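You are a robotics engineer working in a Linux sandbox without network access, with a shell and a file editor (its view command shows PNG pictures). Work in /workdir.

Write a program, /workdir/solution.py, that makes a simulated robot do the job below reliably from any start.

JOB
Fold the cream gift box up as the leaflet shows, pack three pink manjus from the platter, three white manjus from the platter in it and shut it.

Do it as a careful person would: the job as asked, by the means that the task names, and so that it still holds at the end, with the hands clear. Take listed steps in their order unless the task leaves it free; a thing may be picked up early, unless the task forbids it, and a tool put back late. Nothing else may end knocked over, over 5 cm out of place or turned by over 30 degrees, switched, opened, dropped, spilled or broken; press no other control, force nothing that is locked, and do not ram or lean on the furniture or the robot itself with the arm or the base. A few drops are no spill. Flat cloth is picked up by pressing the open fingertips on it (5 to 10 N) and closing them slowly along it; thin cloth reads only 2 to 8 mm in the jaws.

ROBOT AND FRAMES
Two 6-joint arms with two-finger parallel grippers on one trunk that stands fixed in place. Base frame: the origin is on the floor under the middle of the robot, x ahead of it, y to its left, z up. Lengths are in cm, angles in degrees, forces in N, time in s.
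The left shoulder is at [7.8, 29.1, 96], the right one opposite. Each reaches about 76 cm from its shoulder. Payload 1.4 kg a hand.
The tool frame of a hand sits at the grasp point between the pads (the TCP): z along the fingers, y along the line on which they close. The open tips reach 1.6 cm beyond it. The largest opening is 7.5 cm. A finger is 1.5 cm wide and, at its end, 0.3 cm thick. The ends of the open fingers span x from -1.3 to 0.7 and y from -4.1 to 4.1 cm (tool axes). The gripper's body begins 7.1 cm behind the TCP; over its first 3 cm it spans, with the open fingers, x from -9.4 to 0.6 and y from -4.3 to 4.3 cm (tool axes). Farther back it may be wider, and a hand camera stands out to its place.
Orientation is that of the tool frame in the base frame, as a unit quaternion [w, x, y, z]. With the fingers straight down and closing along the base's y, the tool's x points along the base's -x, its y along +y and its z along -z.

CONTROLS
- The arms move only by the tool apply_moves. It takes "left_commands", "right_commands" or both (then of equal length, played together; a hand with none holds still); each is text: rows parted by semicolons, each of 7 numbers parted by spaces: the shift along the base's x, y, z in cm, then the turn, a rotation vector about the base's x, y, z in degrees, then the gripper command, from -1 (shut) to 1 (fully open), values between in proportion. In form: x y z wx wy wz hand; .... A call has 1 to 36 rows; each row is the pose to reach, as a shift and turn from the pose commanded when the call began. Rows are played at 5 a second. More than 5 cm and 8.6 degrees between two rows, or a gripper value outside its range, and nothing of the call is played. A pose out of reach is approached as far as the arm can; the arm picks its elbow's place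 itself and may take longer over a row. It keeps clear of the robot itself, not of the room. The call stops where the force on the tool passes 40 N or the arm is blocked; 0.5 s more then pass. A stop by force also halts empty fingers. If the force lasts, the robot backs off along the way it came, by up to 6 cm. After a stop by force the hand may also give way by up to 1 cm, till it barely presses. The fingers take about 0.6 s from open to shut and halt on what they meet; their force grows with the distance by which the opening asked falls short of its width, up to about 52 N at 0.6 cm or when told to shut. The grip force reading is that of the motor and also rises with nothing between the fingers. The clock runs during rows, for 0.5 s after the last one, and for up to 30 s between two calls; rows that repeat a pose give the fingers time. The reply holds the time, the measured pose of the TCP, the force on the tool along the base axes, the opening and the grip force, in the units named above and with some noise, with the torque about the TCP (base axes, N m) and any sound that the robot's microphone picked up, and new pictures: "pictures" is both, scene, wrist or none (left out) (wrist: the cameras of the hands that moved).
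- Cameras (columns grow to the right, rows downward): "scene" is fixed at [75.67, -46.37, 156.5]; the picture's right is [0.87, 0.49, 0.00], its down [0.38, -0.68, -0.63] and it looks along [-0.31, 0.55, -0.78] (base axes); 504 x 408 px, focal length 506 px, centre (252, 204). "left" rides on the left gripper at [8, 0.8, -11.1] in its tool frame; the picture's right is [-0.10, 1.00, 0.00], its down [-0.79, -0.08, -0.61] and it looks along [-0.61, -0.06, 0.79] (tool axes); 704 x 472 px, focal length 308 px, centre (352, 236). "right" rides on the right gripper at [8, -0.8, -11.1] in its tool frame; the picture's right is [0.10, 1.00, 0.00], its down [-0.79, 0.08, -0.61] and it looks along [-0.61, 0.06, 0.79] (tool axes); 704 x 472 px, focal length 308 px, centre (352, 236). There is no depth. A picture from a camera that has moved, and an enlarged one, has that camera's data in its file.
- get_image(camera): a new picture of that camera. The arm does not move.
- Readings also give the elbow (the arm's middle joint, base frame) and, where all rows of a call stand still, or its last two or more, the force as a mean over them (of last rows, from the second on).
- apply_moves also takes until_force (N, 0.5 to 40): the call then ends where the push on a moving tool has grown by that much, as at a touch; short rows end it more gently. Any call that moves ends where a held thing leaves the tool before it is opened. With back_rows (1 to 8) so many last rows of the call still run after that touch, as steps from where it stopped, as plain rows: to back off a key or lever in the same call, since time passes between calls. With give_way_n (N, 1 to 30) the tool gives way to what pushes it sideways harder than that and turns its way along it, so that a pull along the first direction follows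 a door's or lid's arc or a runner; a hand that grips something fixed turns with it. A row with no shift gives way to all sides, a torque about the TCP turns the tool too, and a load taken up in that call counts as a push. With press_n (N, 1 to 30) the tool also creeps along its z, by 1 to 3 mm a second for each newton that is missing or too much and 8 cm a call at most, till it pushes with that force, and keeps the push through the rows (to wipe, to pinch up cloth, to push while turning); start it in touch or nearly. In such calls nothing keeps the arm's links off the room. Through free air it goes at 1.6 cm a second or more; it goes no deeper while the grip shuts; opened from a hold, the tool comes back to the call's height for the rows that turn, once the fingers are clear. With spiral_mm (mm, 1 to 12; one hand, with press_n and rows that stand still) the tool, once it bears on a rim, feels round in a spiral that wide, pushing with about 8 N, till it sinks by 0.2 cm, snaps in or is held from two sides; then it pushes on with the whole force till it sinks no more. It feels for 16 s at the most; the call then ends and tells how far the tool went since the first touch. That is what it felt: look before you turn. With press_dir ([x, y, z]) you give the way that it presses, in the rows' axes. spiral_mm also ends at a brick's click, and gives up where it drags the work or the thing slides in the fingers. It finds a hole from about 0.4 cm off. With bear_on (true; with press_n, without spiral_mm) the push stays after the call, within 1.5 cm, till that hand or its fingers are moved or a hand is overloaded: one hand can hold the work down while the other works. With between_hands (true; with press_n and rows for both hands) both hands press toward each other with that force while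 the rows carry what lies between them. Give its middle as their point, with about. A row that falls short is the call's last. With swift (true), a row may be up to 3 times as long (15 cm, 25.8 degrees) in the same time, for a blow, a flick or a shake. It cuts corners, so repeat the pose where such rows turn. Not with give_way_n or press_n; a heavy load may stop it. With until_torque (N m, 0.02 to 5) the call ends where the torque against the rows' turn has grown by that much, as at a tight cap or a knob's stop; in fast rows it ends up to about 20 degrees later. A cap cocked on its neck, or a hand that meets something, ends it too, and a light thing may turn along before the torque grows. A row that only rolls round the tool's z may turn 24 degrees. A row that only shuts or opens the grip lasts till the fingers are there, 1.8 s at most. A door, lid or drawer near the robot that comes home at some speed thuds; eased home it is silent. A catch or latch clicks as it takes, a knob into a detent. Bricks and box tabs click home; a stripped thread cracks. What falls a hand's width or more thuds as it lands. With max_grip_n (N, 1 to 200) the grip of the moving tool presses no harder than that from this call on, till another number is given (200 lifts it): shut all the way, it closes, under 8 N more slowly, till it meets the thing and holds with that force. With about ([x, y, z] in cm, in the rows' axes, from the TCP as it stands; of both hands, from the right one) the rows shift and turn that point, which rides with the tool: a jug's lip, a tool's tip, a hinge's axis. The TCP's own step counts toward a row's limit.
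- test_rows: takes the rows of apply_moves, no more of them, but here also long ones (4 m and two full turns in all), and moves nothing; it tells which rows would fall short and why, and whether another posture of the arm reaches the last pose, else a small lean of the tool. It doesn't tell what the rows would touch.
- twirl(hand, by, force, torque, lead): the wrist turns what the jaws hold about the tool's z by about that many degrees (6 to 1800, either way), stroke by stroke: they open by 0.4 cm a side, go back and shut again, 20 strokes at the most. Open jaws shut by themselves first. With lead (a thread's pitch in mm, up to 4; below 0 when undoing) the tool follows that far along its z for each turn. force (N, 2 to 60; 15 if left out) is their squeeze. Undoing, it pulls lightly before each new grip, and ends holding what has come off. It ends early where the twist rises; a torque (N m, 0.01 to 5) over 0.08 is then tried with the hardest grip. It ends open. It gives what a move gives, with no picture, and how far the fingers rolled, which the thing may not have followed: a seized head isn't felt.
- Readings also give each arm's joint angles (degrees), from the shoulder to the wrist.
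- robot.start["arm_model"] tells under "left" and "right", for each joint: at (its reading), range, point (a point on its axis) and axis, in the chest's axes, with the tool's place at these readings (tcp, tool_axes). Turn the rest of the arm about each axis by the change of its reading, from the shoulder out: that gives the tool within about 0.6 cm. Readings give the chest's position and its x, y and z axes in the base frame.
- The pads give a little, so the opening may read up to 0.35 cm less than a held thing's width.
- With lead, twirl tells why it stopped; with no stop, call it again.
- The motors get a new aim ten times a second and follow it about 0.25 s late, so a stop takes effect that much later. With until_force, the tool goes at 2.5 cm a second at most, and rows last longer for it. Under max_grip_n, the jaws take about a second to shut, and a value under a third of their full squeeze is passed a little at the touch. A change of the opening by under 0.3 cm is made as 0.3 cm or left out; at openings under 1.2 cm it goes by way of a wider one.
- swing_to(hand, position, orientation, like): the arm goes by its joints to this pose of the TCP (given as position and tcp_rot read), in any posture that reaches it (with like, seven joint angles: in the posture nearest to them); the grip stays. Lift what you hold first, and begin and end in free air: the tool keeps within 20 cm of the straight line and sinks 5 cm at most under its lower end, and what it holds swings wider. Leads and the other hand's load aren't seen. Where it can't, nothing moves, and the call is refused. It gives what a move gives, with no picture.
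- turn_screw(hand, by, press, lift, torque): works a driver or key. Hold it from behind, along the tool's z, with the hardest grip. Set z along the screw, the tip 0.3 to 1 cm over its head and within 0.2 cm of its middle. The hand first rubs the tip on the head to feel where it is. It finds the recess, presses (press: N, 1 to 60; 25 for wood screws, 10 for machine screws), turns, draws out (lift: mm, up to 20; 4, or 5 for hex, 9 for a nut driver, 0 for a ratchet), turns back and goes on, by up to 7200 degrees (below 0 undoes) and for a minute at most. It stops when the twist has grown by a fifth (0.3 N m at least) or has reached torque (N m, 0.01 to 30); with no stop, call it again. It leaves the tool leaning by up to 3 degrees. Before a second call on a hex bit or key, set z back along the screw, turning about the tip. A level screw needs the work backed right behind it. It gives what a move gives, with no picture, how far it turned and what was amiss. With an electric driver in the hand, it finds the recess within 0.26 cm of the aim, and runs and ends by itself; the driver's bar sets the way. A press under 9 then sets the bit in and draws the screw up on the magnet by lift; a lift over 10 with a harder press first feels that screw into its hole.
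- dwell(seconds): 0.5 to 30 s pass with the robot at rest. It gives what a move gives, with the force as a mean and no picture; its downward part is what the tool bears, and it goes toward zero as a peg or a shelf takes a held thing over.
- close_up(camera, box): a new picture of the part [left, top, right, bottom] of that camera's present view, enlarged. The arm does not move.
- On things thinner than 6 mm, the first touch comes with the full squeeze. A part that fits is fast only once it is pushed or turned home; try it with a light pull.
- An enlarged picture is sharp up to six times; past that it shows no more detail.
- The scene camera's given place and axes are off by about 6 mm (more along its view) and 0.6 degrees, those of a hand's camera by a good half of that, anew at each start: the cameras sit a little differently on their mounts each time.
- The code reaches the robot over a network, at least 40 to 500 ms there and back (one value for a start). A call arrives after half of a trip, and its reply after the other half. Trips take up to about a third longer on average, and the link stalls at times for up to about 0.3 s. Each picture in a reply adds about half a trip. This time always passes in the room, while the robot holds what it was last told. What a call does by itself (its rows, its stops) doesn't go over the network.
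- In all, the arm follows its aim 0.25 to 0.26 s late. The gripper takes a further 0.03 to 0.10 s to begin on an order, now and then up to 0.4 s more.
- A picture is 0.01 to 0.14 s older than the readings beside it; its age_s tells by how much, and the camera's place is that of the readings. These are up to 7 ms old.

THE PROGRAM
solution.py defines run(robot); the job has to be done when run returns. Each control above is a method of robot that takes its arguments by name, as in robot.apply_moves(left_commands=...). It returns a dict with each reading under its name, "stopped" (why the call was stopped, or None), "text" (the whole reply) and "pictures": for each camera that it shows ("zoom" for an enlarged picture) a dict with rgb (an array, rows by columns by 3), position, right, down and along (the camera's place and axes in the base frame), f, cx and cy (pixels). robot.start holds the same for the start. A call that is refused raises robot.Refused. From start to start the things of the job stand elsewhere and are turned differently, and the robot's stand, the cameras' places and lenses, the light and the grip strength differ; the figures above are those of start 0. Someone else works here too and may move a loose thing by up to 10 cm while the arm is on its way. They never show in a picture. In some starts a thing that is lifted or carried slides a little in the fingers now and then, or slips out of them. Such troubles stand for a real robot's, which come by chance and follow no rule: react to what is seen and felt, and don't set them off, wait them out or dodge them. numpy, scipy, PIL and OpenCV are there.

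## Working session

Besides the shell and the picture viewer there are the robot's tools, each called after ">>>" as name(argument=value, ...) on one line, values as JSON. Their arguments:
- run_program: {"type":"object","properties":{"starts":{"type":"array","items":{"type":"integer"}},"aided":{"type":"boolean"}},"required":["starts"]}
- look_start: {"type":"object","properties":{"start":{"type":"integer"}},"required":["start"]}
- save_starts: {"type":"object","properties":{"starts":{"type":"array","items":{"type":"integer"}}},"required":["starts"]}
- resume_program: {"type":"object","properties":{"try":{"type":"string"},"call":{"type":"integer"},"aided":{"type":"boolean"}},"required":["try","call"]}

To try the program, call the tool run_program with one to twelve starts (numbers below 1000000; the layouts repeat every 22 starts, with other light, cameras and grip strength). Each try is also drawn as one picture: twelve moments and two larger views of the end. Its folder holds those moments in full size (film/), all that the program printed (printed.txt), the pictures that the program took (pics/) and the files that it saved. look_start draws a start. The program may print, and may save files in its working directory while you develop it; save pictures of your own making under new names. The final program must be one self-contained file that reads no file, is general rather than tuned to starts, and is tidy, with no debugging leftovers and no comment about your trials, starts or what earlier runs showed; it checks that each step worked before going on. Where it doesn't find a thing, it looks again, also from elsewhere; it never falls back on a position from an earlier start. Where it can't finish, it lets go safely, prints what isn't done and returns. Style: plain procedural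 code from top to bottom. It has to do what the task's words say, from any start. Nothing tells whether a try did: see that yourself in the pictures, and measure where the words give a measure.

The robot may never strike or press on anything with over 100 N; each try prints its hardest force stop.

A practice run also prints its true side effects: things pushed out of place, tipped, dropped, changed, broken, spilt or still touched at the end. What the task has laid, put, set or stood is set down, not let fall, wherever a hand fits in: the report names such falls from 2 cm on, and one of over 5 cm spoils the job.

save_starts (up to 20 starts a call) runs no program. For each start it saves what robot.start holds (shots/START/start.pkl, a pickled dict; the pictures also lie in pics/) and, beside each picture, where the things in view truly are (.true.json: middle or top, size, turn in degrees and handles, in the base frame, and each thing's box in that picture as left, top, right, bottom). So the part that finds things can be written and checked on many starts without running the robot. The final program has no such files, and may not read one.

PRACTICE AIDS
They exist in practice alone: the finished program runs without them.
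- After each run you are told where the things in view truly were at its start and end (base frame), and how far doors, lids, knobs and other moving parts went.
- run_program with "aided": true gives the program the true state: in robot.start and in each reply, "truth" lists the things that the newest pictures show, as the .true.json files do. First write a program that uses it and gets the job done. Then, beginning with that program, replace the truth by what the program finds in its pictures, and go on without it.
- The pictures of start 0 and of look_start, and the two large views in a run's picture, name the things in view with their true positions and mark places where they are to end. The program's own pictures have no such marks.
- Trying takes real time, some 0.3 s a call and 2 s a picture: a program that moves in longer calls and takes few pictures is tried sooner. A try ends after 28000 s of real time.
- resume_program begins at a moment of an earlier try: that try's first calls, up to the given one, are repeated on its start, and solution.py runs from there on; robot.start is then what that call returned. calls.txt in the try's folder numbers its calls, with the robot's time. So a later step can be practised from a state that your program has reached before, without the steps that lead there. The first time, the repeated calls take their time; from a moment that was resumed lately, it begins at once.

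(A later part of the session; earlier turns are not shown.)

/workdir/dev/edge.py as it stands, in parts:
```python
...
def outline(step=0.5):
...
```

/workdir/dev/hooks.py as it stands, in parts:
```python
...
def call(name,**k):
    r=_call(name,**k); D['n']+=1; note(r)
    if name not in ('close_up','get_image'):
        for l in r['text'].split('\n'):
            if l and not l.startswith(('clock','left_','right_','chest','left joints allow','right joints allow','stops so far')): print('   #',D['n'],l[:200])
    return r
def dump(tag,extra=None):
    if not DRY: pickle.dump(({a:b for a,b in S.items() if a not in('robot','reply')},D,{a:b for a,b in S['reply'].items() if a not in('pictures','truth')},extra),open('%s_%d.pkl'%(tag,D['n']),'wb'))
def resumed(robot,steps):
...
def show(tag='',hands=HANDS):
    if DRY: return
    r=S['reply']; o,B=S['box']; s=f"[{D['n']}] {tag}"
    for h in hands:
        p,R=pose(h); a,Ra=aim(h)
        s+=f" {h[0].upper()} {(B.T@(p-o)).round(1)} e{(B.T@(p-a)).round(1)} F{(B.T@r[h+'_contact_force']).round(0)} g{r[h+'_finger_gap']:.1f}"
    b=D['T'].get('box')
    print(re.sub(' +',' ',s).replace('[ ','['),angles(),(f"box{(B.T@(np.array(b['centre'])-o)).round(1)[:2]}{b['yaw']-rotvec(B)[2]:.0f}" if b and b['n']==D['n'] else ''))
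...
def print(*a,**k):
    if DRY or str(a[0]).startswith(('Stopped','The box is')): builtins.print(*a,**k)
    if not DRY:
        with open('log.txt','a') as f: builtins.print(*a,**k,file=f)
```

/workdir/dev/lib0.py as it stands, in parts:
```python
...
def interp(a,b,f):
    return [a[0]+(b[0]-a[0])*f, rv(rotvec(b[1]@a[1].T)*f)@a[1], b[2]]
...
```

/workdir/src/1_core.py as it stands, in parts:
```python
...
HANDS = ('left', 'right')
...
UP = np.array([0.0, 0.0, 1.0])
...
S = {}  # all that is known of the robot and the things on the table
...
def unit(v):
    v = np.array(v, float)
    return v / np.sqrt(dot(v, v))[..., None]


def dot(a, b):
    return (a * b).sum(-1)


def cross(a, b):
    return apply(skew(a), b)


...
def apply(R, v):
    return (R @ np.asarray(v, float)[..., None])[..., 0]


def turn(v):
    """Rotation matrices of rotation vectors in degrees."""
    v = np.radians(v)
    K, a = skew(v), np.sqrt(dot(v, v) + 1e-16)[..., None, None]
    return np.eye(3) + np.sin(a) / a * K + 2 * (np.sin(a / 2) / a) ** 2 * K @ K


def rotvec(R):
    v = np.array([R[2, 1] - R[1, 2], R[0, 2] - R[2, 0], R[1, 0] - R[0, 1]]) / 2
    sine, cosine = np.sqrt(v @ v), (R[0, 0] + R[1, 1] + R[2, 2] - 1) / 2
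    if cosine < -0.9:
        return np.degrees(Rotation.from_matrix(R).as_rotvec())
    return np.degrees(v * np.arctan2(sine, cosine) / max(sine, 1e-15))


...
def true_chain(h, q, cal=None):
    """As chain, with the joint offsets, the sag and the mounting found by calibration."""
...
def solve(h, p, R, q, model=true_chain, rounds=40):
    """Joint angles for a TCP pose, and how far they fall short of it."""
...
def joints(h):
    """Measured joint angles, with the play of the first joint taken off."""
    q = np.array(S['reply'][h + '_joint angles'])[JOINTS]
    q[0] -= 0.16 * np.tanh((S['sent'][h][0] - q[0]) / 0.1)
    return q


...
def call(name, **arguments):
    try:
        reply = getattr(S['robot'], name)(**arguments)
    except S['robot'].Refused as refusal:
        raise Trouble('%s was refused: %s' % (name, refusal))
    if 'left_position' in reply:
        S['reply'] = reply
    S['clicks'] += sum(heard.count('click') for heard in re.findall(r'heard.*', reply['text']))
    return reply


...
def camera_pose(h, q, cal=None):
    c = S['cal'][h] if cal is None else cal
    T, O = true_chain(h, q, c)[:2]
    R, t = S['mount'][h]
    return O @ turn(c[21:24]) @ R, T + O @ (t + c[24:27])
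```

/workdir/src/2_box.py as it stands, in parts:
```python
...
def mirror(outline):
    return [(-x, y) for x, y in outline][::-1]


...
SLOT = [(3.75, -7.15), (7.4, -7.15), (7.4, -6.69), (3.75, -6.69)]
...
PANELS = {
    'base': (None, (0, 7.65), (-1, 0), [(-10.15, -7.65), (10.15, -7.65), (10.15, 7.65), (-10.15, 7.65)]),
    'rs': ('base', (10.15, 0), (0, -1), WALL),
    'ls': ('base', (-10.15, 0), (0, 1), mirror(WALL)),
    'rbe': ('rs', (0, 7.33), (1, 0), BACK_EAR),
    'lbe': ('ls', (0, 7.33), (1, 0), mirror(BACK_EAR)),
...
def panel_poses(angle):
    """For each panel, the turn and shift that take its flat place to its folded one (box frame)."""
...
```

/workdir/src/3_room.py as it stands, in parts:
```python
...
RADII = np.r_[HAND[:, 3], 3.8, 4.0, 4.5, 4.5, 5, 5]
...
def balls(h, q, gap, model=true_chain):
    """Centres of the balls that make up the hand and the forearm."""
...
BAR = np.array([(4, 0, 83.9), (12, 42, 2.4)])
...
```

View /workdir/view/a.png

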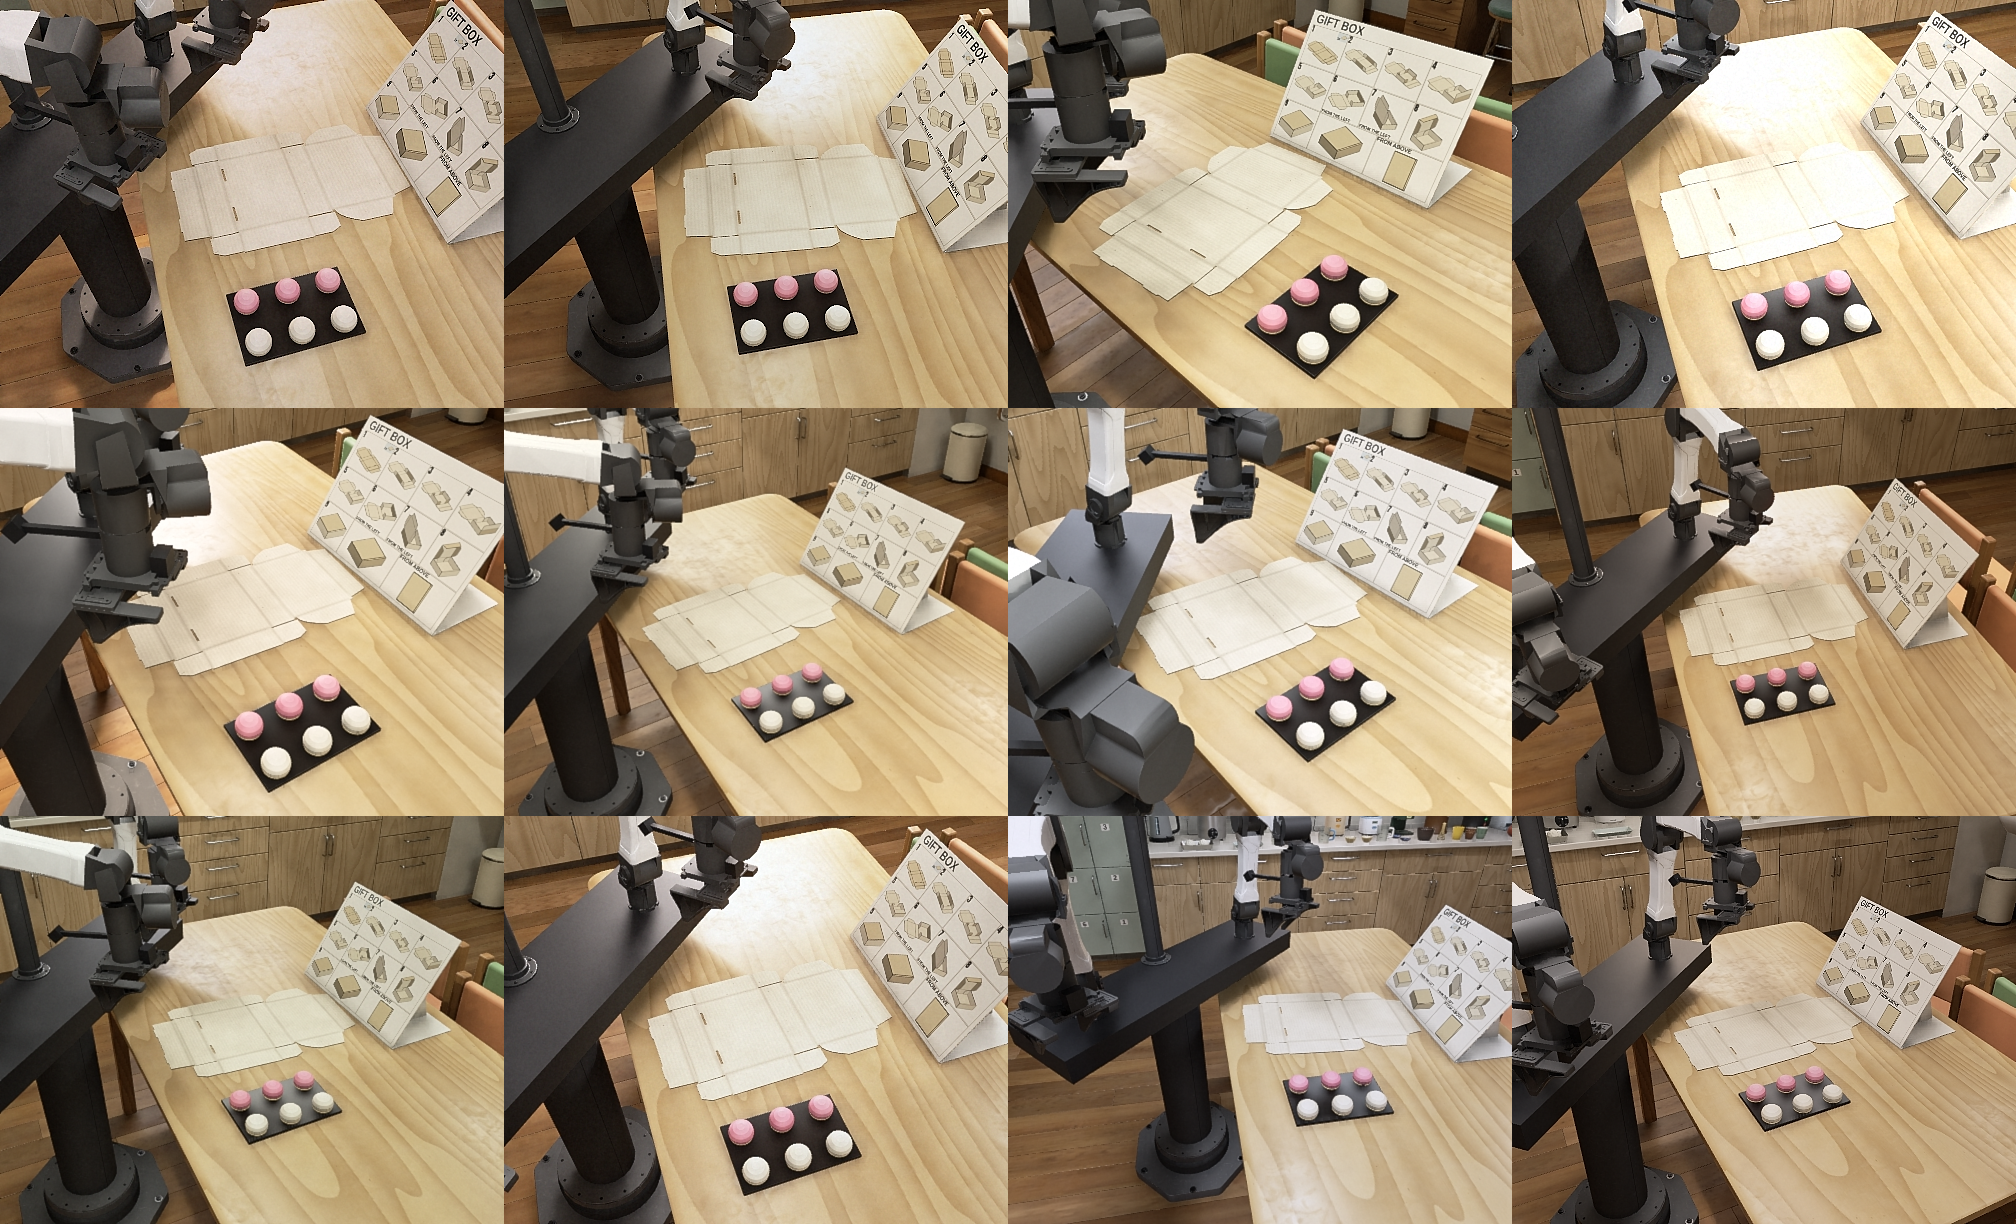

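View /workdir/view/b.png

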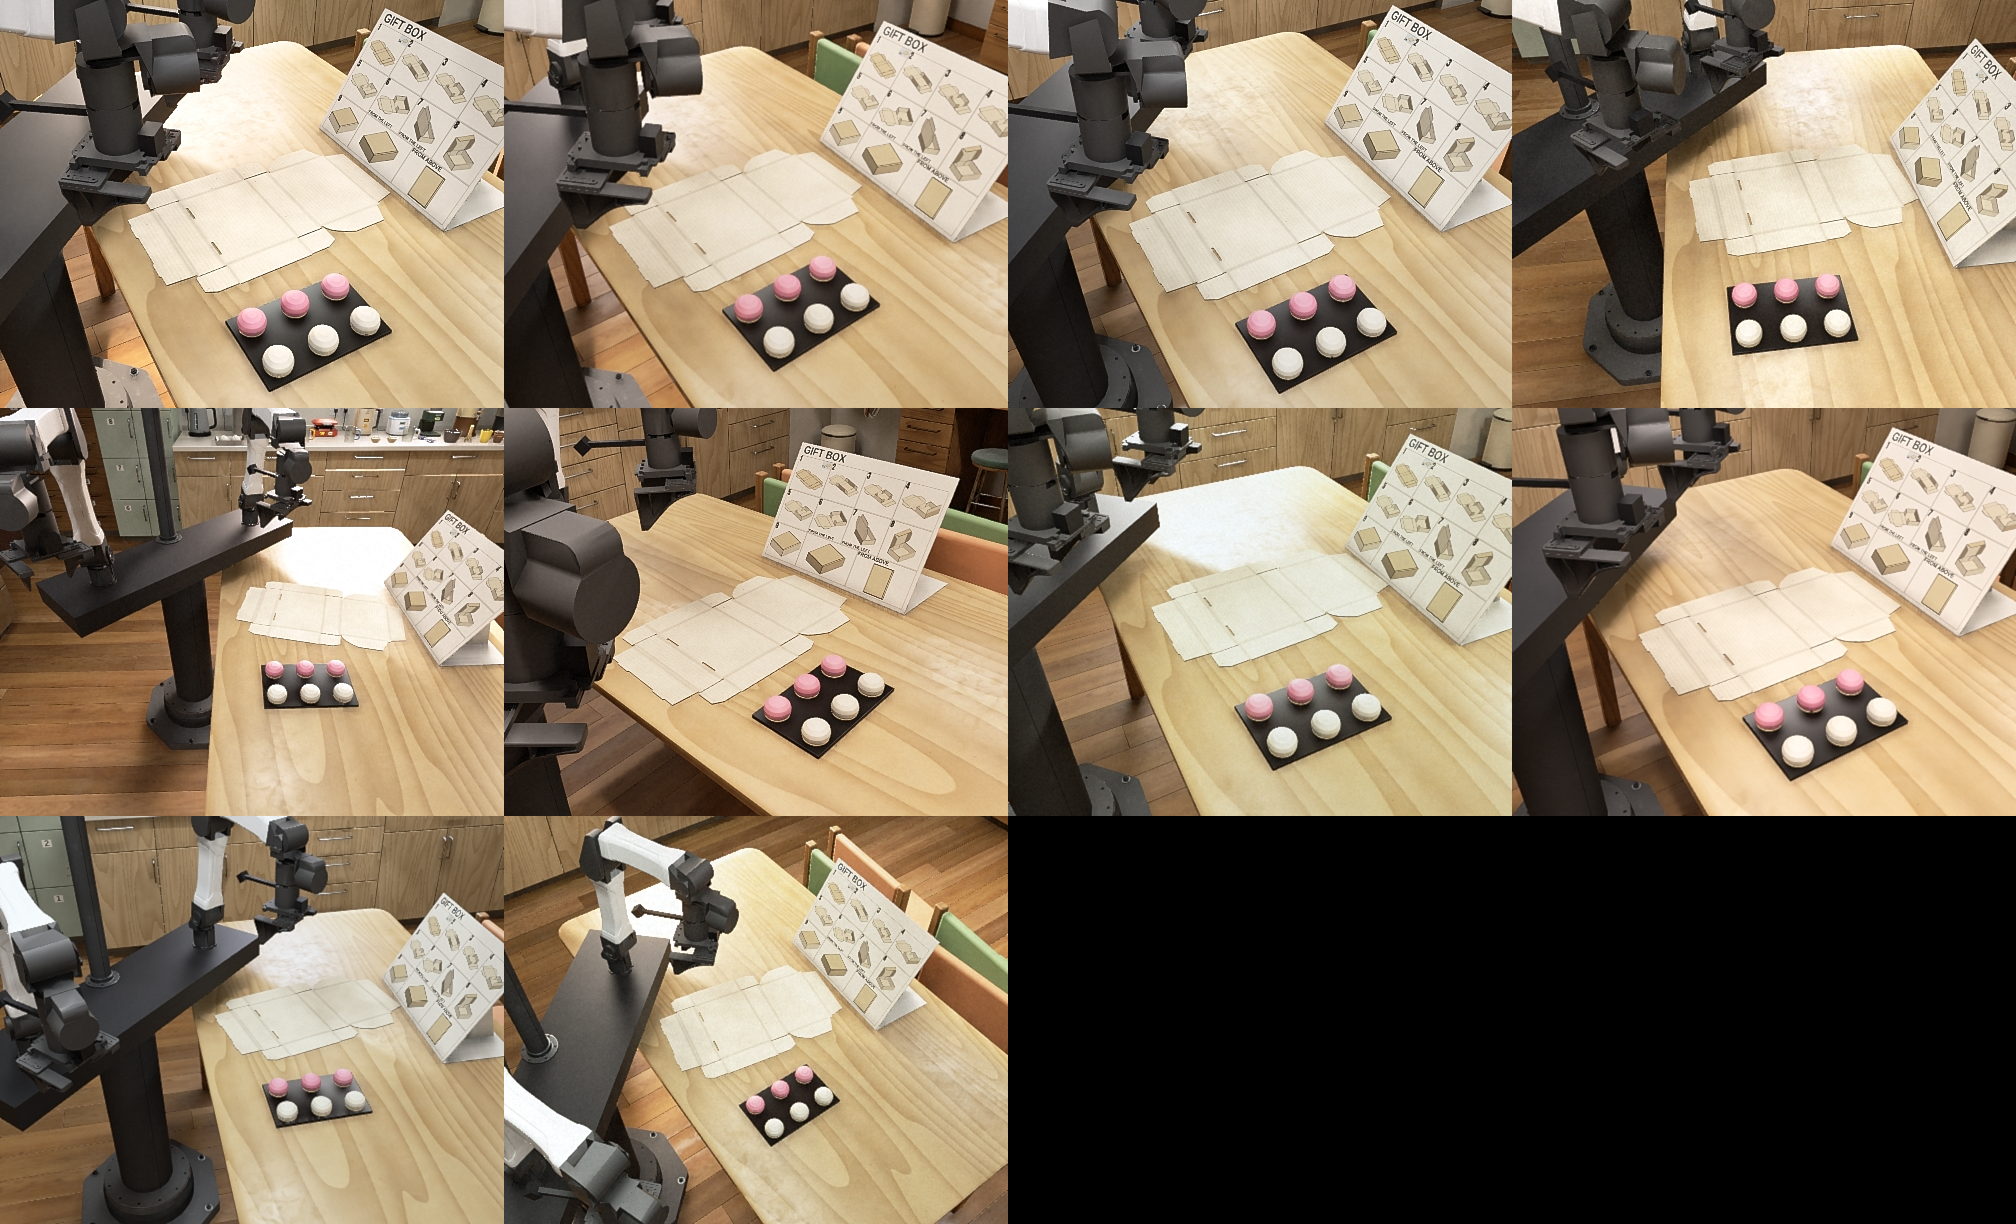

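```bash
cd /workdir; cat > src/4_see.py <<'E'


# ---------------------------------------------------------------- pictures

def project(view, points):
    d = (points - view['eye']) @ view['axes']
    return view['f'] * d[..., :2] / np.maximum(d[..., 2:], 1) + view['centre']


def given(picture):
    """The camera's axes and place as the robot tells them."""
    axes = np.c_[picture['right'], picture['down'], picture['along']]
    return Rotation.from_matrix(axes).as_matrix(), np.array(picture['position'], float)


def view_of(picture, axes, eye):
    """A picture with its camera, the tones of its red and blue, and a mask of what the robot leaves free."""
    rgb = picture['rgb']
    tone = cv2.GaussianBlur(np.log(rgb[..., ::2] + np.float32(20)), (0, 0), 0.8)
    return dict(rgb=rgb, tone=tone, free=np.ones(rgb.shape[:2], np.uint8), axes=axes, eye=eye,
                f=picture['f'], centre=np.array([picture['cx'], picture['cy']]) - 0.5)


def scale_at(view, point):
    """Pixels to a cm."""
    return view['f'] / np.maximum((point - view['eye']) @ view['axes'][:, 2], 1)


def scene_view(points=None, margin=3.0):
    """A new view of the scene camera, enlarged round the points if there are any."""
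    if points is None:
        picture = call('get_image', camera='scene')['pictures']['scene']
    else:
        size, pixels = np.array(S['scene']['free'].shape[::-1]), project(S['scene'], points)
        low, high = np.clip([pixels.min(0), pixels.max(0)], 0, size)
        half = size * np.clip(np.max(((high - low) / 2 + margin * scale_at(S['scene'], points[0])) / size), 0.14, 0.5)
        middle = np.clip((low + high) / 2, half, size - half)
        picture = call('close_up', camera='scene', box=[int(v) for v in (*(middle - half), *(middle + half))])['pictures']['zoom']
    return masked(view_of(picture, S['scene']['axes'], S['scene']['eye']))


def masked(view):
    """Leave out of a view what the crossbar and the arms may hide."""
    corners = project(view, BAR[0] + (BAR[1] + 0.7) * list(product((-1, 1), repeat=3)))
    cv2.fillConvexPoly(view['free'], cv2.convexHull(corners.astype(np.int32)), 0)
    for h in HANDS:
        shoulder, elbow = true_chain(h, joints(h))[2][1:3]
        centres = np.r_[balls(h, joints(h), S['reply'][h + '_finger_gap']), np.linspace(shoulder, elbow, 6)]
        for centre, radius in zip(centres, np.r_[RADII, [4.5] * 6]):
            if (centre - view['eye']) @ view['axes'][:, 2] > 10:
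                x, y = project(view, centre)
                cv2.circle(view['free'], (int(x), int(y)), int((1.1 * radius + 0.7) * scale_at(view, centre)), 0, -1)
    return view


def hand_view(h):
    """A new view of a hand's camera, without its dark fingers."""
    picture = call('get_image', camera=h)['pictures'][h]
    view = view_of(picture, *camera_pose(h, joints(h)))
    dark = cv2.morphologyEx((view['rgb'].max(2) < 95).astype(np.uint8), cv2.MORPH_OPEN, np.ones((9, 9)))
    return dict(view, free=1 - cv2.dilate(dark, np.ones((7, 7))))


# ---------------------------------------------------------------- matching outlines

def edge_maps(view, reach):
    """For eight directions: how much more of an edge runs within reach of each pixel than round about."""
    gx, gy = (cv2.Sobel(view['tone'], -1, *order) / 8 for order in ((1, 0), (0, 1)))
    disc = cv2.getStructuringElement(cv2.MORPH_ELLIPSE, (2 * int(0.7 * reach) + 1,) * 2)
    maps = []
    for c, s in turn(np.outer(np.arange(8) * 22.5, UP))[:, :2, 0].tolist():
        clear = np.maximum(((c * gx + s * gy) ** 2 - 4 * (c * gy - s * gx) ** 2).sum(-1), 0)
        clear = cv2.GaussianBlur(clear / (clear + 0.03 ** 2) * view['free'], (0, 0), 0.8)
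        near = cv2.GaussianBlur(cv2.dilate(clear, disc), (0, 0), 0.5 * reach)
        maps.append((near - 0.15 - 0.7 * cv2.blur(near, (int(20 + 6 * reach),) * 2)) * view['free'])
    return np.pad(maps, ((0, 0), (1, 1), (1, 1)))


def support(view, maps, points, steps, shifts=np.zeros((1, 3))):
    """The length of an outline, in cm, that the picture bears out less what it denies, for each shift of it."""
    run = project(view, points + steps) - project(view, points)
    direction = np.round(np.arctan2(run[:, 0], -run[:, 1]) * 8 / np.pi).astype(int) % 8
    pixels = np.clip(project(view, points + shifts[:, None]) + 1.5, 0, np.array(maps.shape[:0:-1]) - 1).astype(int)
    return maps[direction, pixels[..., 1], pixels[..., 0]] @ (np.hypot(*run.T) / scale_at(view, points))


def grid(span, step):
    marks = step * np.arange(-round(span / step), round(span / step) + 1)
    return np.array([(x, y, 0) for x in marks for y in marks])


def locate(view, outline, place, span, swing, step):
    """The place and axes, within span and swing of those given, at which an outline fits the picture best."""
    maps, shifts, found = edge_maps(view, max(1.5, step * scale_at(view, place[0]))), grid(span, step), []
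    for yaw in 4 * step * np.arange(-round(swing / 4 / step), round(swing / 4 / step) + 1):
        axes = turn(yaw * UP) @ place[1]
        scores = support(view, maps, *outline((place[0], axes)), shifts)
        found.append((scores.max(), (place[0] + shifts[scores.argmax()], axes)))
    return max(found, key=lambda o: o[0])[1]


def refine(view, drawn, spread, ranges):
    """Fit unknowns to the nearest edges; returns them, and the share of the outline in sight that fits.

    drawn(x) gives pixels on the outline, pixels a step further along it, whether the picture has to darken
    to the right of it, and whether it is in sight."""
    x, size = np.zeros(len(spread)), view['free'].shape[::-1]
    for reach in ranges:
        pixels, ahead, darkens, shown = drawn(x)
        shown = shown & np.all((pixels > 2) & (pixels < np.subtract(size, 3)), 1)
        shown[shown] = view['free'][tuple(pixels[shown].astype(int).T[::-1])]
        if shown.sum() < 8:
            return x, 0.0
        pixels, run = pixels[shown], (ahead - pixels)[shown]
        normal, offsets = unit(run[:, ::-1] * [1, -1] + 1e-9), np.arange(-reach - 1, reach + 1.1, 0.5)
        line = (pixels[:, None] + offsets[:, None] * normal[:, None]).astype(np.float32)
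        tone = cv2.remap(view['tone'], line, None, cv2.INTER_LINEAR, borderMode=cv2.BORDER_REPLICATE)
        fall = tone[:, :-2] - tone[:, 2:]
        slope = np.where(darkens[shown, None], fall @ [0.4, 1.0], np.hypot(fall[..., 0], fall[..., 1]))
        slope = slope * cv2.remap(view['free'], line, None, cv2.INTER_NEAREST)[:, 1:-1]
        before, here, after = slope[:, :-2], slope[:, 1:-1], slope[:, 2:]
        peaks = here * (here > before) * (here >= after) * (here > 0.025)
        rank = peaks / (peaks + 0.1) * np.exp(-0.5 * (offsets[2:-2] / reach) ** 2)
        pick = np.arange(len(pixels)), rank.argmax(1)
        error = offsets[2:-2][pick[1]] + 0.25 * (after - before)[pick] / np.maximum(2 * here - before - after, 1e-6)[pick]
        error = np.where(rank[pick] > 0, error, 99)
        J = np.stack([dot(drawn(x + 0.02 * d)[0][shown] - pixels, normal) / 0.02 for d in np.diag(spread)], 1)
        noise, change = max(0.5, reach / 4), np.zeros(len(x))
        for _ in range(6):
            weight = rank[pick] / (1 + ((error - J @ change) / noise) ** 2) / (3 * noise) ** 2
            change = np.linalg.solve(J.T @ (weight[:, None] * J) + np.eye(len(x)), J.T @ (weight * error) - x / spread)
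        x = x + change * spread
    return x, np.mean(np.abs(error - J @ change) < 1.2)


def shifted(place, x):
    return place[0] + [x[0], x[1], 0], turn(x[2] * UP) @ place[1]


def along_outline(corners, step=0.6):
    """Points spread along a polygon's sides, and the steps between them, anticlockwise."""
    corners = np.array(corners, float)
    if cv2.contourArea(corners.astype(np.float32), oriented=True) < 0:
        corners = corners[::-1]
    for a, b in zip(corners, np.roll(corners, -1, 0)):
        count = int(round(np.linalg.norm(b - a) / step))
        for i in range(count):
            yield np.r_[a + (b - a) * (i + 0.5) / count, 0], np.r_[(b - a) / count, 0]


# ---------------------------------------------------------------- seeing the box

@lru_cache(maxsize=None)
def card():
    """The blank as a raster of panel numbers, and points on the outline of both faces of each panel."""
    y, x = np.mgrid[-20:33:0.05, -17:17:0.05]
    sheet, rows = np.full(x.shape, 255, np.uint8), []
    for i, (*_, corners) in enumerate(PANELS.values()):
        cv2.fillPoly(sheet, [np.round((np.array(corners) + [17, 20]) * 20).astype(np.int32)], i)
    outlines = [(i, 1, v[3]) for i, v in enumerate(PANELS.values())] + [(0, -1, SLOT), (0, -1, mirror(SLOT))]
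    for (i, sense, corners), face in product(outlines, (1, -1)):
        for point, step in along_outline(corners):
            outward = sense * unit(cross(step, UP))
            beyond = panel_at(sheet, point + 0.08 * outward)
            crease = max(i, beyond) if beyond != 255 and sense > 0 else 0
            rows.append((i, face, point + 0.15 * (1 + face) * UP, face * sense * step, outward, crease))
    return (sheet, *map(np.array, zip(*rows)))


def panel_at(sheet, points):
    cells = np.clip((points[..., :2] + [17.025, 20.025]) * 20, 0, np.array(sheet.shape[::-1]) - 1).astype(int)
    return sheet[cells[..., 1], cells[..., 0]]


def box_edges(view, box, angles, without=()):
    """Points and steps on the card's edges; which of them border on a dark cut face, and which are in sight."""
    sheet, owner, face, flat, steps, outward, crease = card()
    R, t = map(np.array, zip(*panel_poses(angles).values()))
    eye = apply(R.swapaxes(1, 2), (view['eye'] - box[0]) @ box[1] - t)
    points, sight = apply(R[owner], flat) + t[owner], unit(eye[owner] - flat)
    there = np.array([name not in without for name in PANELS])
    bent = np.array([abs(angles.get(name, 0)) > 35 and name not in without for name in PANELS])
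    facing, cut = sight[:, 2] * face > 0, (0.3 * dot(sight, outward) * scale_at(view, box[0]) > 1.0) & (crease == 0)
    shown = there[owner] & np.where(crease > 0, facing & (face < 0) & bent[crease], facing | cut)
    for i in np.flatnonzero(there & ((t[:, 2] != 0) | (R[:, 2, 2] < 1))):
        local = (points[shown] - t[i]) @ R[i]
        f = (0.15 - local[:, 2:]) / (eye[i, 2] - local[:, 2:] + 1e-9)
        hit = panel_at(sheet, local + f * (eye[i] - local)) == i
        shown[shown] = ~(hit & (f[:, 0] > 0.003) & (f[:, 0] < 1) & (owner[shown] != i))
    lying = (points[:, 2] < 0.5) & (crease == 0) & (owner > 0)
    return box[0] + points @ box[1].T, apply((box[1] @ R)[owner], steps), cut | lying, shown


def box_outline(view, box, angles, without=()):
    """The edges in sight, each counted once."""
    points, steps, _, shown = box_edges(view, box, angles, without)
    return points[shown], steps[shown]


def draw(view, points, steps, darkens, shown):
    return project(view, points), project(view, points + steps), darkens, shown


def family(names):
    """The panels named and all that hang on them."""
    found = set(names)
    for name, (parent, *_) in PANELS.items():
        if parent in found:
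            found.add(name)
    return found


def bent(angles, name, value):
    """The angles with one crease changed; the two creases of the wall top count as one."""
    if name != 'wt':
        return {**angles, name: value}
    top = np.interp(value, [-20, 0, 60, 110, 155, 180], [-10, 0, 52, 60, 60, 80])
    return {**angles, 'wt': top, 'iw': value - top}


def find_creases(view, maps, box, angles, names, trust):
    """Try the whole swing of each crease named, from the base outward, keeping the likeliest few."""
    best, names = [(0.0, angles)], [name for name in PANELS if name in names and name != 'iw']
    for i, name in enumerate(names):
        step, last = (1.5 if name in ('fw', 'bw', 'l') else 3), (186 if name == 'wt' else 150 if name[-1] == 'e' else 120)
        values, found = np.arange(-15 if name[-1] == 'e' else -3, last, step), []
        expected = angles.get(name, 0) + (name == 'wt') * angles.get('iw', 0)
        doubts = trust * np.minimum(np.abs(values - expected) / 40, 1) ** 2 + 0.005 * np.abs(values - expected)
        for doubt, so_far in best:
            trials = [bent(so_far, name, value) for value in values]
            scores = np.array([support(view, maps, *box_outline(view, box, trial, family(names[i + 1:])))[0] for trial in trials])
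            scores = np.r_[-999, scores - doubts - doubt, -999]
            peaks = np.flatnonzero((scores[1:-1] > scores[:-2]) & (scores[1:-1] >= scores[2:]))
            found += [(scores[k + 1], doubt + doubts[k], trials[k]) for k in peaks]
        best = [o[1:] for o in sorted(found, key=lambda o: -o[0])[:3]]
    return best[0][1]


def fit_box(view, box, angles, loose):
    """The box's place and the angles of the loose creases, fitted closely, and how well they fit."""
    def state(x):
        return shifted(box, x), {**angles, **{name: angles.get(name, 0) + v for name, v in zip(loose, x[3:])}}

    spread = np.r_[0.5, 0.5, 2, [4.0] * len(loose)]
    x, fit = refine(view, lambda x: draw(view, *box_edges(view, *state(x))), spread, (5, 3, 2, 2))
    return (*state(x), fit)


def read_box(view, box, creases, span):
    """What a view shows of the box, when the given creases have been worked on."""
    angles, moved = S['angle'], family(creases)
    steady = moved - {'rs', 'ls'} if len(moved) > 9 else moved
    if span > 3:
        box = locate(view, lambda place: [v[::2] for v in box_outline(view, place, angles, steady)], box, span, 45, 0.7)
    box = locate(view, lambda place: box_outline(view, place, angles, steady), box, 2.5, 7, 0.25)
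    maps = edge_maps(view, 0.2 * scale_at(view, box[0]))
    angles = find_creases(view, maps, box, angles, creases, 1.0)
    loose = [name for name in PANELS if name in creases or abs(angles.get(name, 0)) > 3]
    for name in loose:
        angles = find_creases(view, maps, box, angles, [name], 1.0 if name in creases else 4.0)
    return fit_box(view, box, angles, loose)
E
cat > dev/vt.py <<'E'
"""vision test helpers"""
import sys,os,pickle,json,glob,time,numpy as np,cv2
G={'DRY':True}
exec(compile(''.join(open(f).read() for f in sorted(glob.glob('/workdir/src/[1-6]*.py')))+open('/workdir/dev/hooks.py').read(),'sol','exec'),G)
globals().update({k:v for k,v in G.items() if not k.startswith('__')})
def load(path):
    s,d,r,x=pickle.load(open(path,'rb')); S.clear(); S.update(s); S['reply']=r; return d,x
def overlay(view,pts,col=(255,0,0),im=None,z=2):
    if im is None:
        im=view['rgb'].copy(); im[view['free']==0]=im[view['free']==0]*[1,1,0.5]; im=cv2.resize(im,None,fx=z,fy=z,interpolation=cv2.INTER_CUBIC)
    for u in (project(view,pts)+0.5)*z-0.5: cv2.circle(im,(int(round(u[0])),int(round(u[1]))),1,col,-1)
    return im
def sheet(ims,cols,name='a',scale=1):
    ims=ims+[ims[0]*0]*(-len(ims)%cols); im=np.vstack([np.hstack(ims[i:i+cols]) for i in range(0,len(ims),cols)])
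    cv2.imwrite(f'/workdir/view/{name}.png',cv2.resize(im,None,fx=scale,fy=scale,interpolation=cv2.INTER_AREA)[...,::-1])
def fit_cam(view,box,spread=(0.7,0.7,0.7,0.7,0.7,0.7),ranges=(20,12,8,5,3,2,2)):
    def v(x): return dict(view,axes=turn(x[:3])@view['axes'],eye=view['eye']+x[3:])
    e=box_edges(view,box,{})
    x,q=refine(view,lambda x:draw(v(x),*e),np.array(spread),ranges); return v(x),x,q
E
cat > dev/t1.py <<'E'
from vt import *
run=sys.argv[1]; fs=sorted(glob.glob(f'/workdir/runs/{run}/state_*.pkl'),key=lambda f:int(f.split('_')[-1][:-4])); ims=[]
for f in fs:
    d,x=load(f); truth=dict(S['angle']); tb=S['box']
    if f==fs[0]:
        cam,xx,q=fit_cam(masked(view_of(x['pic'],*given(x['pic']))),tb); print('cam',xx,q); last={}
    view=masked(view_of(x['pic'],cam['axes'],cam['eye'])); S['angle']={**last,**{k:v for k,v in x['prior']['angle'].items() if k in x['hinges']}}
    t=time.time(); box,a,q=read_box(view,x['prior']['box'],x['hinges'],2); last=a
    print(x['n'],x['hinges'],f'q{q:.2f} t{time.time()-t:.1f}',(box[0]-tb[0])[:2],f'{rotvec(box[1]@tb[1].T)[2]:.1f}',*[f"{k}{v:.0f}/{truth.get(k,0):.0f}{'' if d['T'].get(k,{}).get('n',-1)>=x['n'] else '?'}" for k,v in a.items() if abs(v)>2 or abs(truth.get(k,0))>2])
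    if str(x['n']) in sys.argv[2:]: ims.append(overlay(view,box_outline(view,box,a)[0]))
if ims: sheet(ims,2)
E
cd dev; OMP_NUM_THREADS=1 python3 t1.py 069_start2 24 147 211 248
```

```text
cam [-0.05 -0.05 -0.11  0.12  0.34 -0.08] 0.47731397459165154
24 () q0.47 t0.3 [-0. -0.] -0.0
38 ('ls',) q0.51 t0.3 [-0.05  0.01] 0.1 ls82/81
45 ('ls', 'rs') q0.40 t0.4 [-0.04 -0.38] -0.7 ls87/81 rs3/0?
52 ('rs',) q0.46 t0.4 [-0.01 -0.03] 0.2 ls82/81
67 ('rs',) q0.43 t0.4 [ 0.17 -0.62] 0.2 ls83/81 rs89/88?
75 ('ls', 'rs') q0.47 t0.5 [ 0.1  -0.66] -0.5 ls75/81 rs89/88?
87 ('lfe', 'ls') q0.48 t0.6 [ 0.11 -0.56] 0.3 ls75/81 rs89/88? lfe2/2
99 ('lfe', 'ls') q0.46 t0.6 [ 0.11 -0.58] 0.3 ls75/82 rs89/88? lfe87/87
111 ('rfe', 'rs') q0.41 t0.7 [-0.   -0.24] -0.6 ls80/82 rs75/88? lfe92/87 rfe97/94
124 ('lbe', 'ls') q0.42 t0.7 [-0.02 -0.36] -0.6 ls79/72 rs75/88? lfe91/87 rfe98/94 lbe90/90
136 ('rbe', 'rs') q0.38 t0.8 [-0.12 -0.1 ] 0.3 ls82/72 rs72/88? lfe90/87 rfe96/94 lbe89/90 rbe99/94?
147 ('ls',) q0.44 t0.7 [0.   0.02] 0.2 ls83/82 rs72/88? lfe90/87 rfe95/94 lbe88/90 rbe99/94?
159 ('fw',) q0.47 t0.9 [ 0.02 -0.04] -0.5 ls83/82 rs72/88? lfe90/87 rfe94/94 lbe88/90 rbe100/94? fw13/12?
171 ('fw',) q0.45 t0.9 [-0.01  0.02] -0.6 ls83/82 rs68/88? lfe91/87 rfe94/94 lbe88/90 rbe101/94? fw47/48?
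210 ('fw', 'wt', 'iw') q0.53 t1.3 [-0.02 -0.15] -0.2 ls78/66 rs69/88? lfe99/92 rfe95/94 lbe90/90 rbe100/94? fw65/48? wt27/35 iw4/1
248 ('fw', 'wt', 'iw') q0.49 t1.3 [-0.05 -0.48] -1.0 ls87/85 rs84/85 lfe95/130 rfe88/130 lbe70/90? rbe100/102 fw95/93 wt55/78 iw26/6
256 ('fw', 'wt', 'iw') q0.54 t1.3 [ 0.02 -0.04] -0.3 ls83/82 rs85/85? lfe79/92 rfe94/94 lbe70/73 rbe100/102? fw60/93? wt41/45 iw7/2
284 ('fw', 'wt', 'iw') q0.53 t1.2 [-0.06 -0.04] 0.2 ls83/81 rs79/85? lfe79/92 rfe93/94 lbe70/73 rbe101/102? fw59/93? wt46/44 iw8/-1
309 ('fw', 'wt', 'iw') q0.54 t1.3 [-0.09 -0.07] -0.6 ls83/81 rs79/85? lfe79/92 rfe93/94 lbe70/73 rbe101/102? fw58/93? wt47/44? iw9/-0
```

View /workdir/view/a.png

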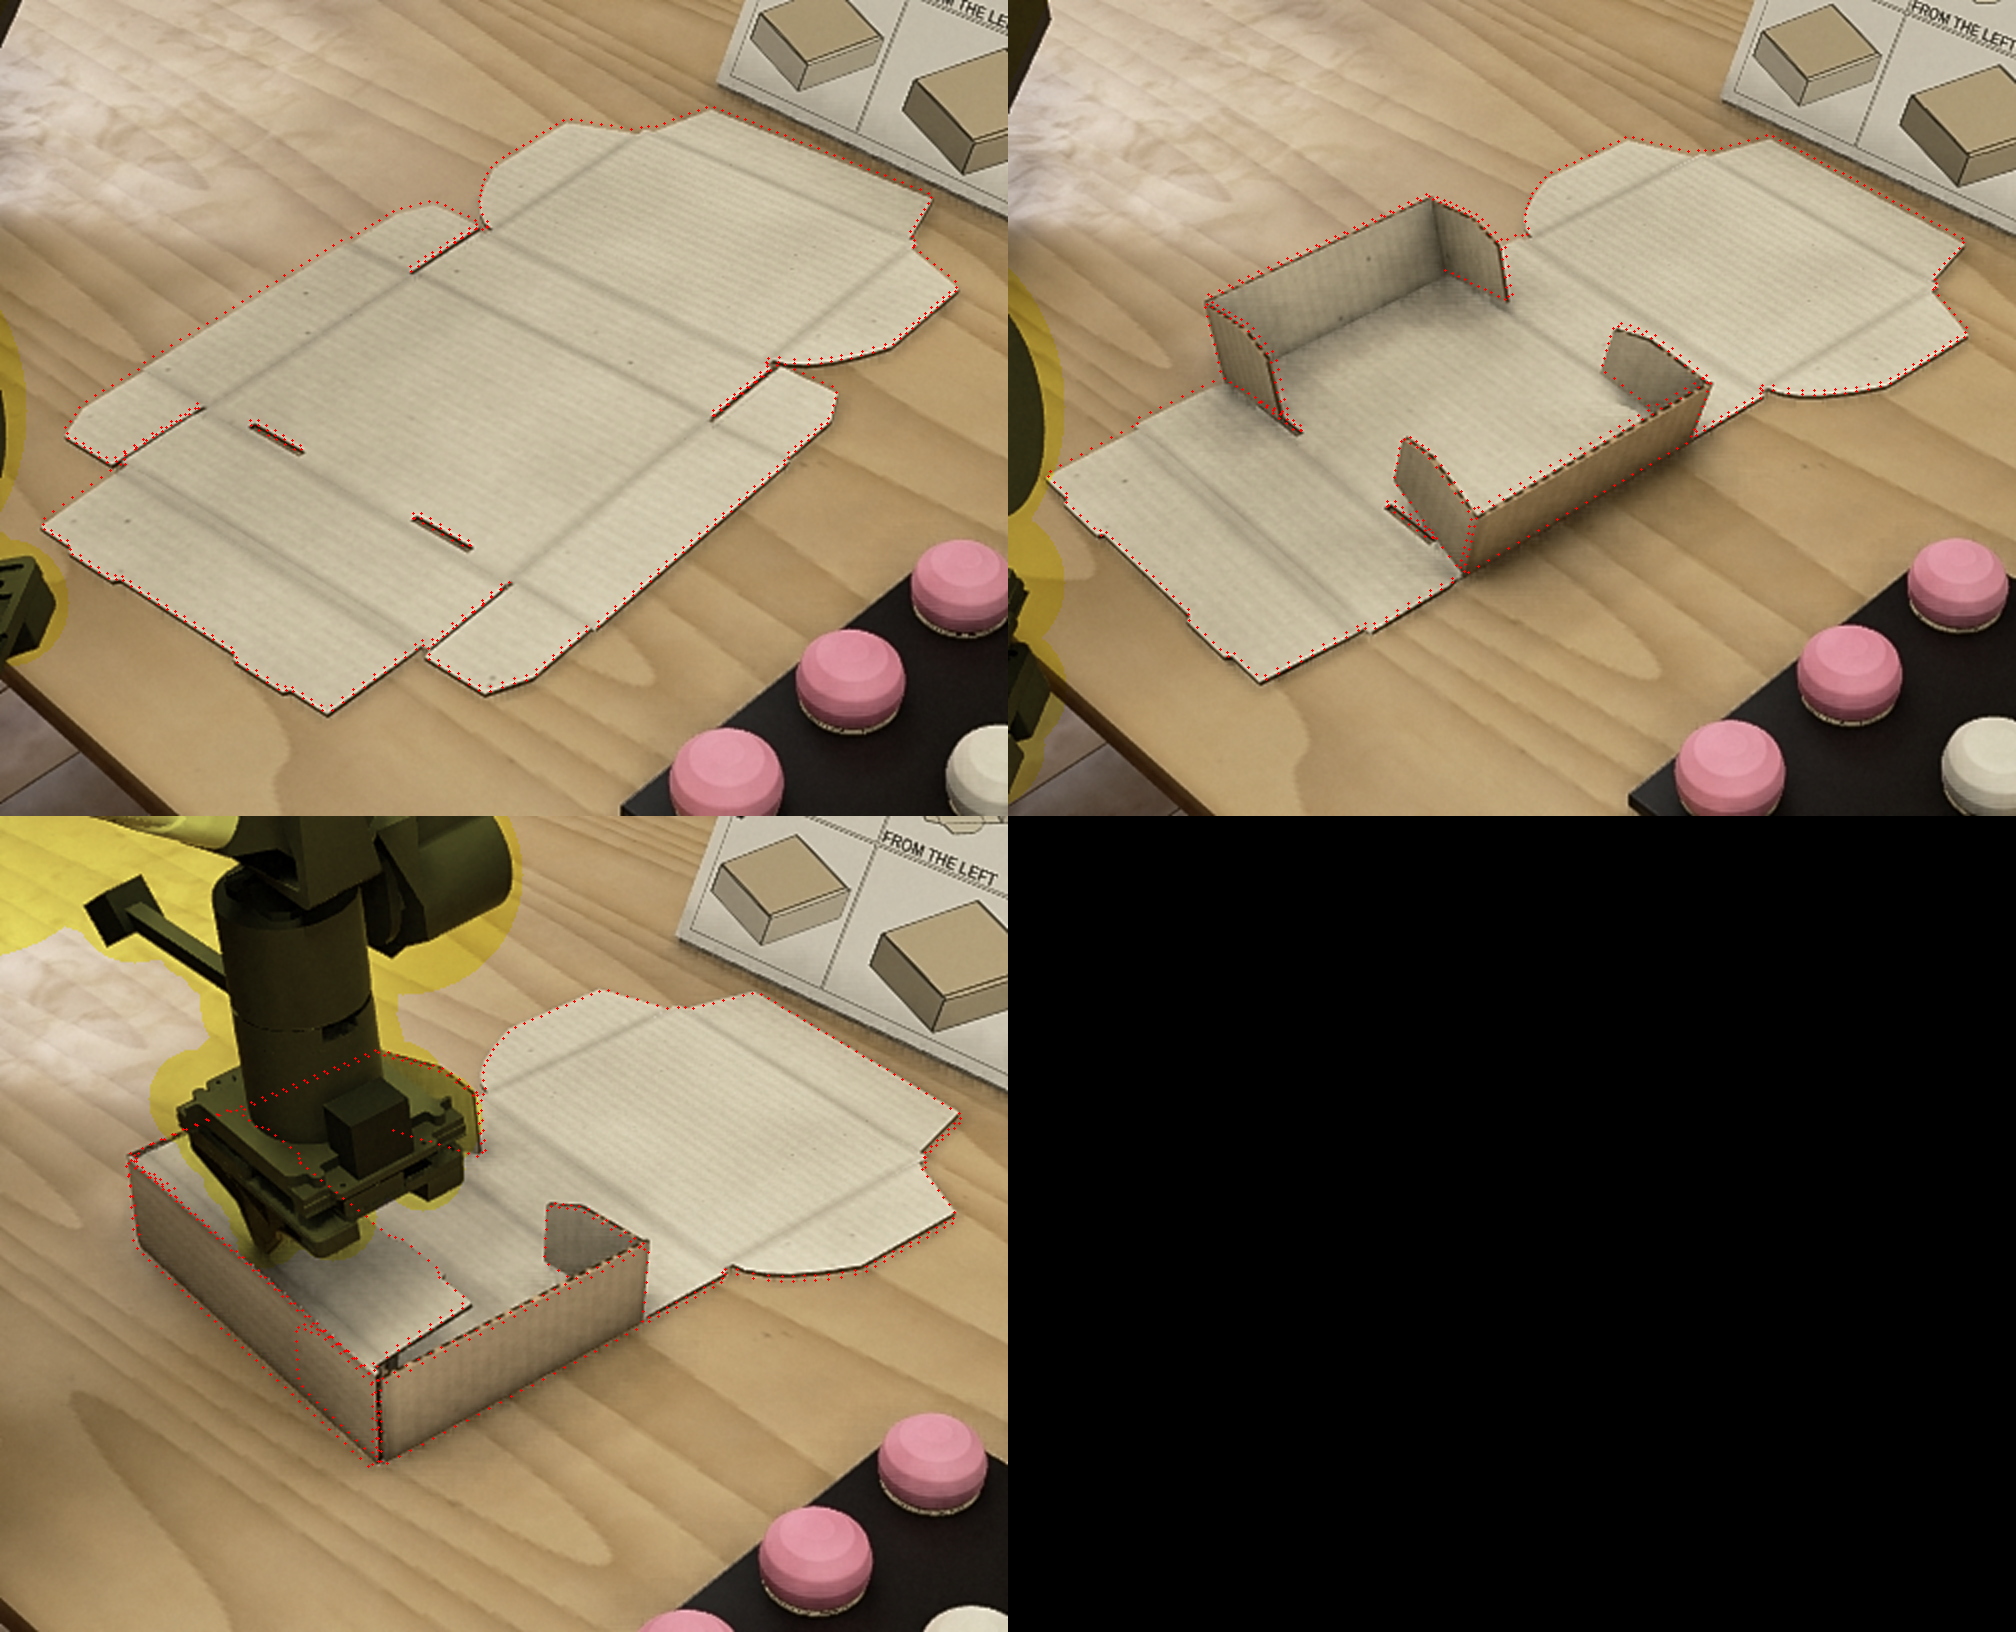

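```bash
cd /workdir; sed -i 's/unit(run\[:, ::-1\] \* \[1, -1\] + 1e-9)/unit(run[:, ::-1] * [-1, 1] + 1e-9)/' src/4_see.py; cd dev; OMP_NUM_THREADS=1 python3 t1.py 069_start2 24 147 
```

```text
cam [ 0.01 -0.02 -0.09  0.17  0.41 -0.  ] 0.9818511796733213
24 () q0.98 t0.3 [-0. -0.] -0.0
38 ('ls',) q0.95 t0.3 [-0.06  0.  ] 0.1 ls81/81
45 ('ls', 'rs') q0.95 t0.4 [-0.   -0.02] 0.2 ls81/81
52 ('rs',) q0.95 t0.4 [ 0.   -0.03] 0.2 ls81/81
67 ('rs',) q0.93 t0.4 [0.04 0.02] 0.3 ls81/81 rs83/88?
75 ('ls', 'rs') q0.92 t0.5 [-0.01 -0.02] -0.4 ls81/81 rs83/88?
87 ('lfe', 'ls') q0.95 t0.7 [0.01 0.06] 0.3 ls81/81 rs83/88?
99 ('lfe', 'ls') q0.94 t0.7 [0.01 0.06] 0.3 ls81/82 rs83/88? lfe88/87
111 ('rfe', 'rs') q0.90 t0.7 [0.01 0.05] 0.3 ls81/82 rs72/88? lfe89/87 rfe96/94
124 ('lbe', 'ls') q0.89 t0.8 [ 0.03 -0.02] 0.2 ls73/72 rs72/88? lfe88/87 rfe96/94 lbe90/90
136 ('rbe', 'rs') q0.88 t0.8 [-0.    0.03] 0.2 ls72/72 rs72/88? lfe88/87 rfe96/94 lbe90/90 rbe101/94?
147 ('ls',) q0.91 t0.7 [-0.01  0.02] 0.2 ls82/82 rs72/88? lfe89/87 rfe96/94 lbe90/90 rbe101/94?
159 ('fw',) q0.86 t0.9 [-0.03 -0.05] -0.5 ls81/82 rs72/88? lfe89/87 rfe96/94 lbe90/90 rbe101/94? fw13/12?
171 ('fw',) q0.85 t0.9 [-0.05 -0.02] -0.5 ls82/82 rs72/88? lfe89/87 rfe96/94 lbe90/90 rbe100/94? fw48/48?
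210 ('fw', 'wt', 'iw') q0.87 t1.3 [-0.   -0.04] -0.4 ls66/66 rs67/88? lfe96/92 rfe96/94 lbe90/90 rbe101/94? fw62/48? wt30/35 iw5/1
248 ('fw', 'wt', 'iw') q0.80 t1.2 [-0.04 -0.03] -0.5 ls88/85 rs86/85 lfe88/130 rfe87/130 lbe67/90? rbe99/102 fw95/93 wt57/78 iw29/6
256 ('fw', 'wt', 'iw') q0.92 t1.2 [0.   0.03] -0.4 ls82/82 rs84/85? lfe79/92 rfe97/94 lbe73/73 rbe101/102? fw62/93? wt41/45 iw8/2
284 ('fw', 'wt', 'iw') q0.88 t1.3 [-0.01  0.01] 0.2 ls82/81 rs84/85? lfe66/92 rfe97/94 lbe73/73 rbe100/102? fw60/93? wt42/44 iw7/-1
309 ('fw', 'wt', 'iw') q0.87 t1.3 [-0.03 -0.02] -0.6 ls82/81 rs84/85? lfe66/92 rfe97/94 lbe73/73 rbe100/102? fw60/93? wt45/44? iw7/-0
```

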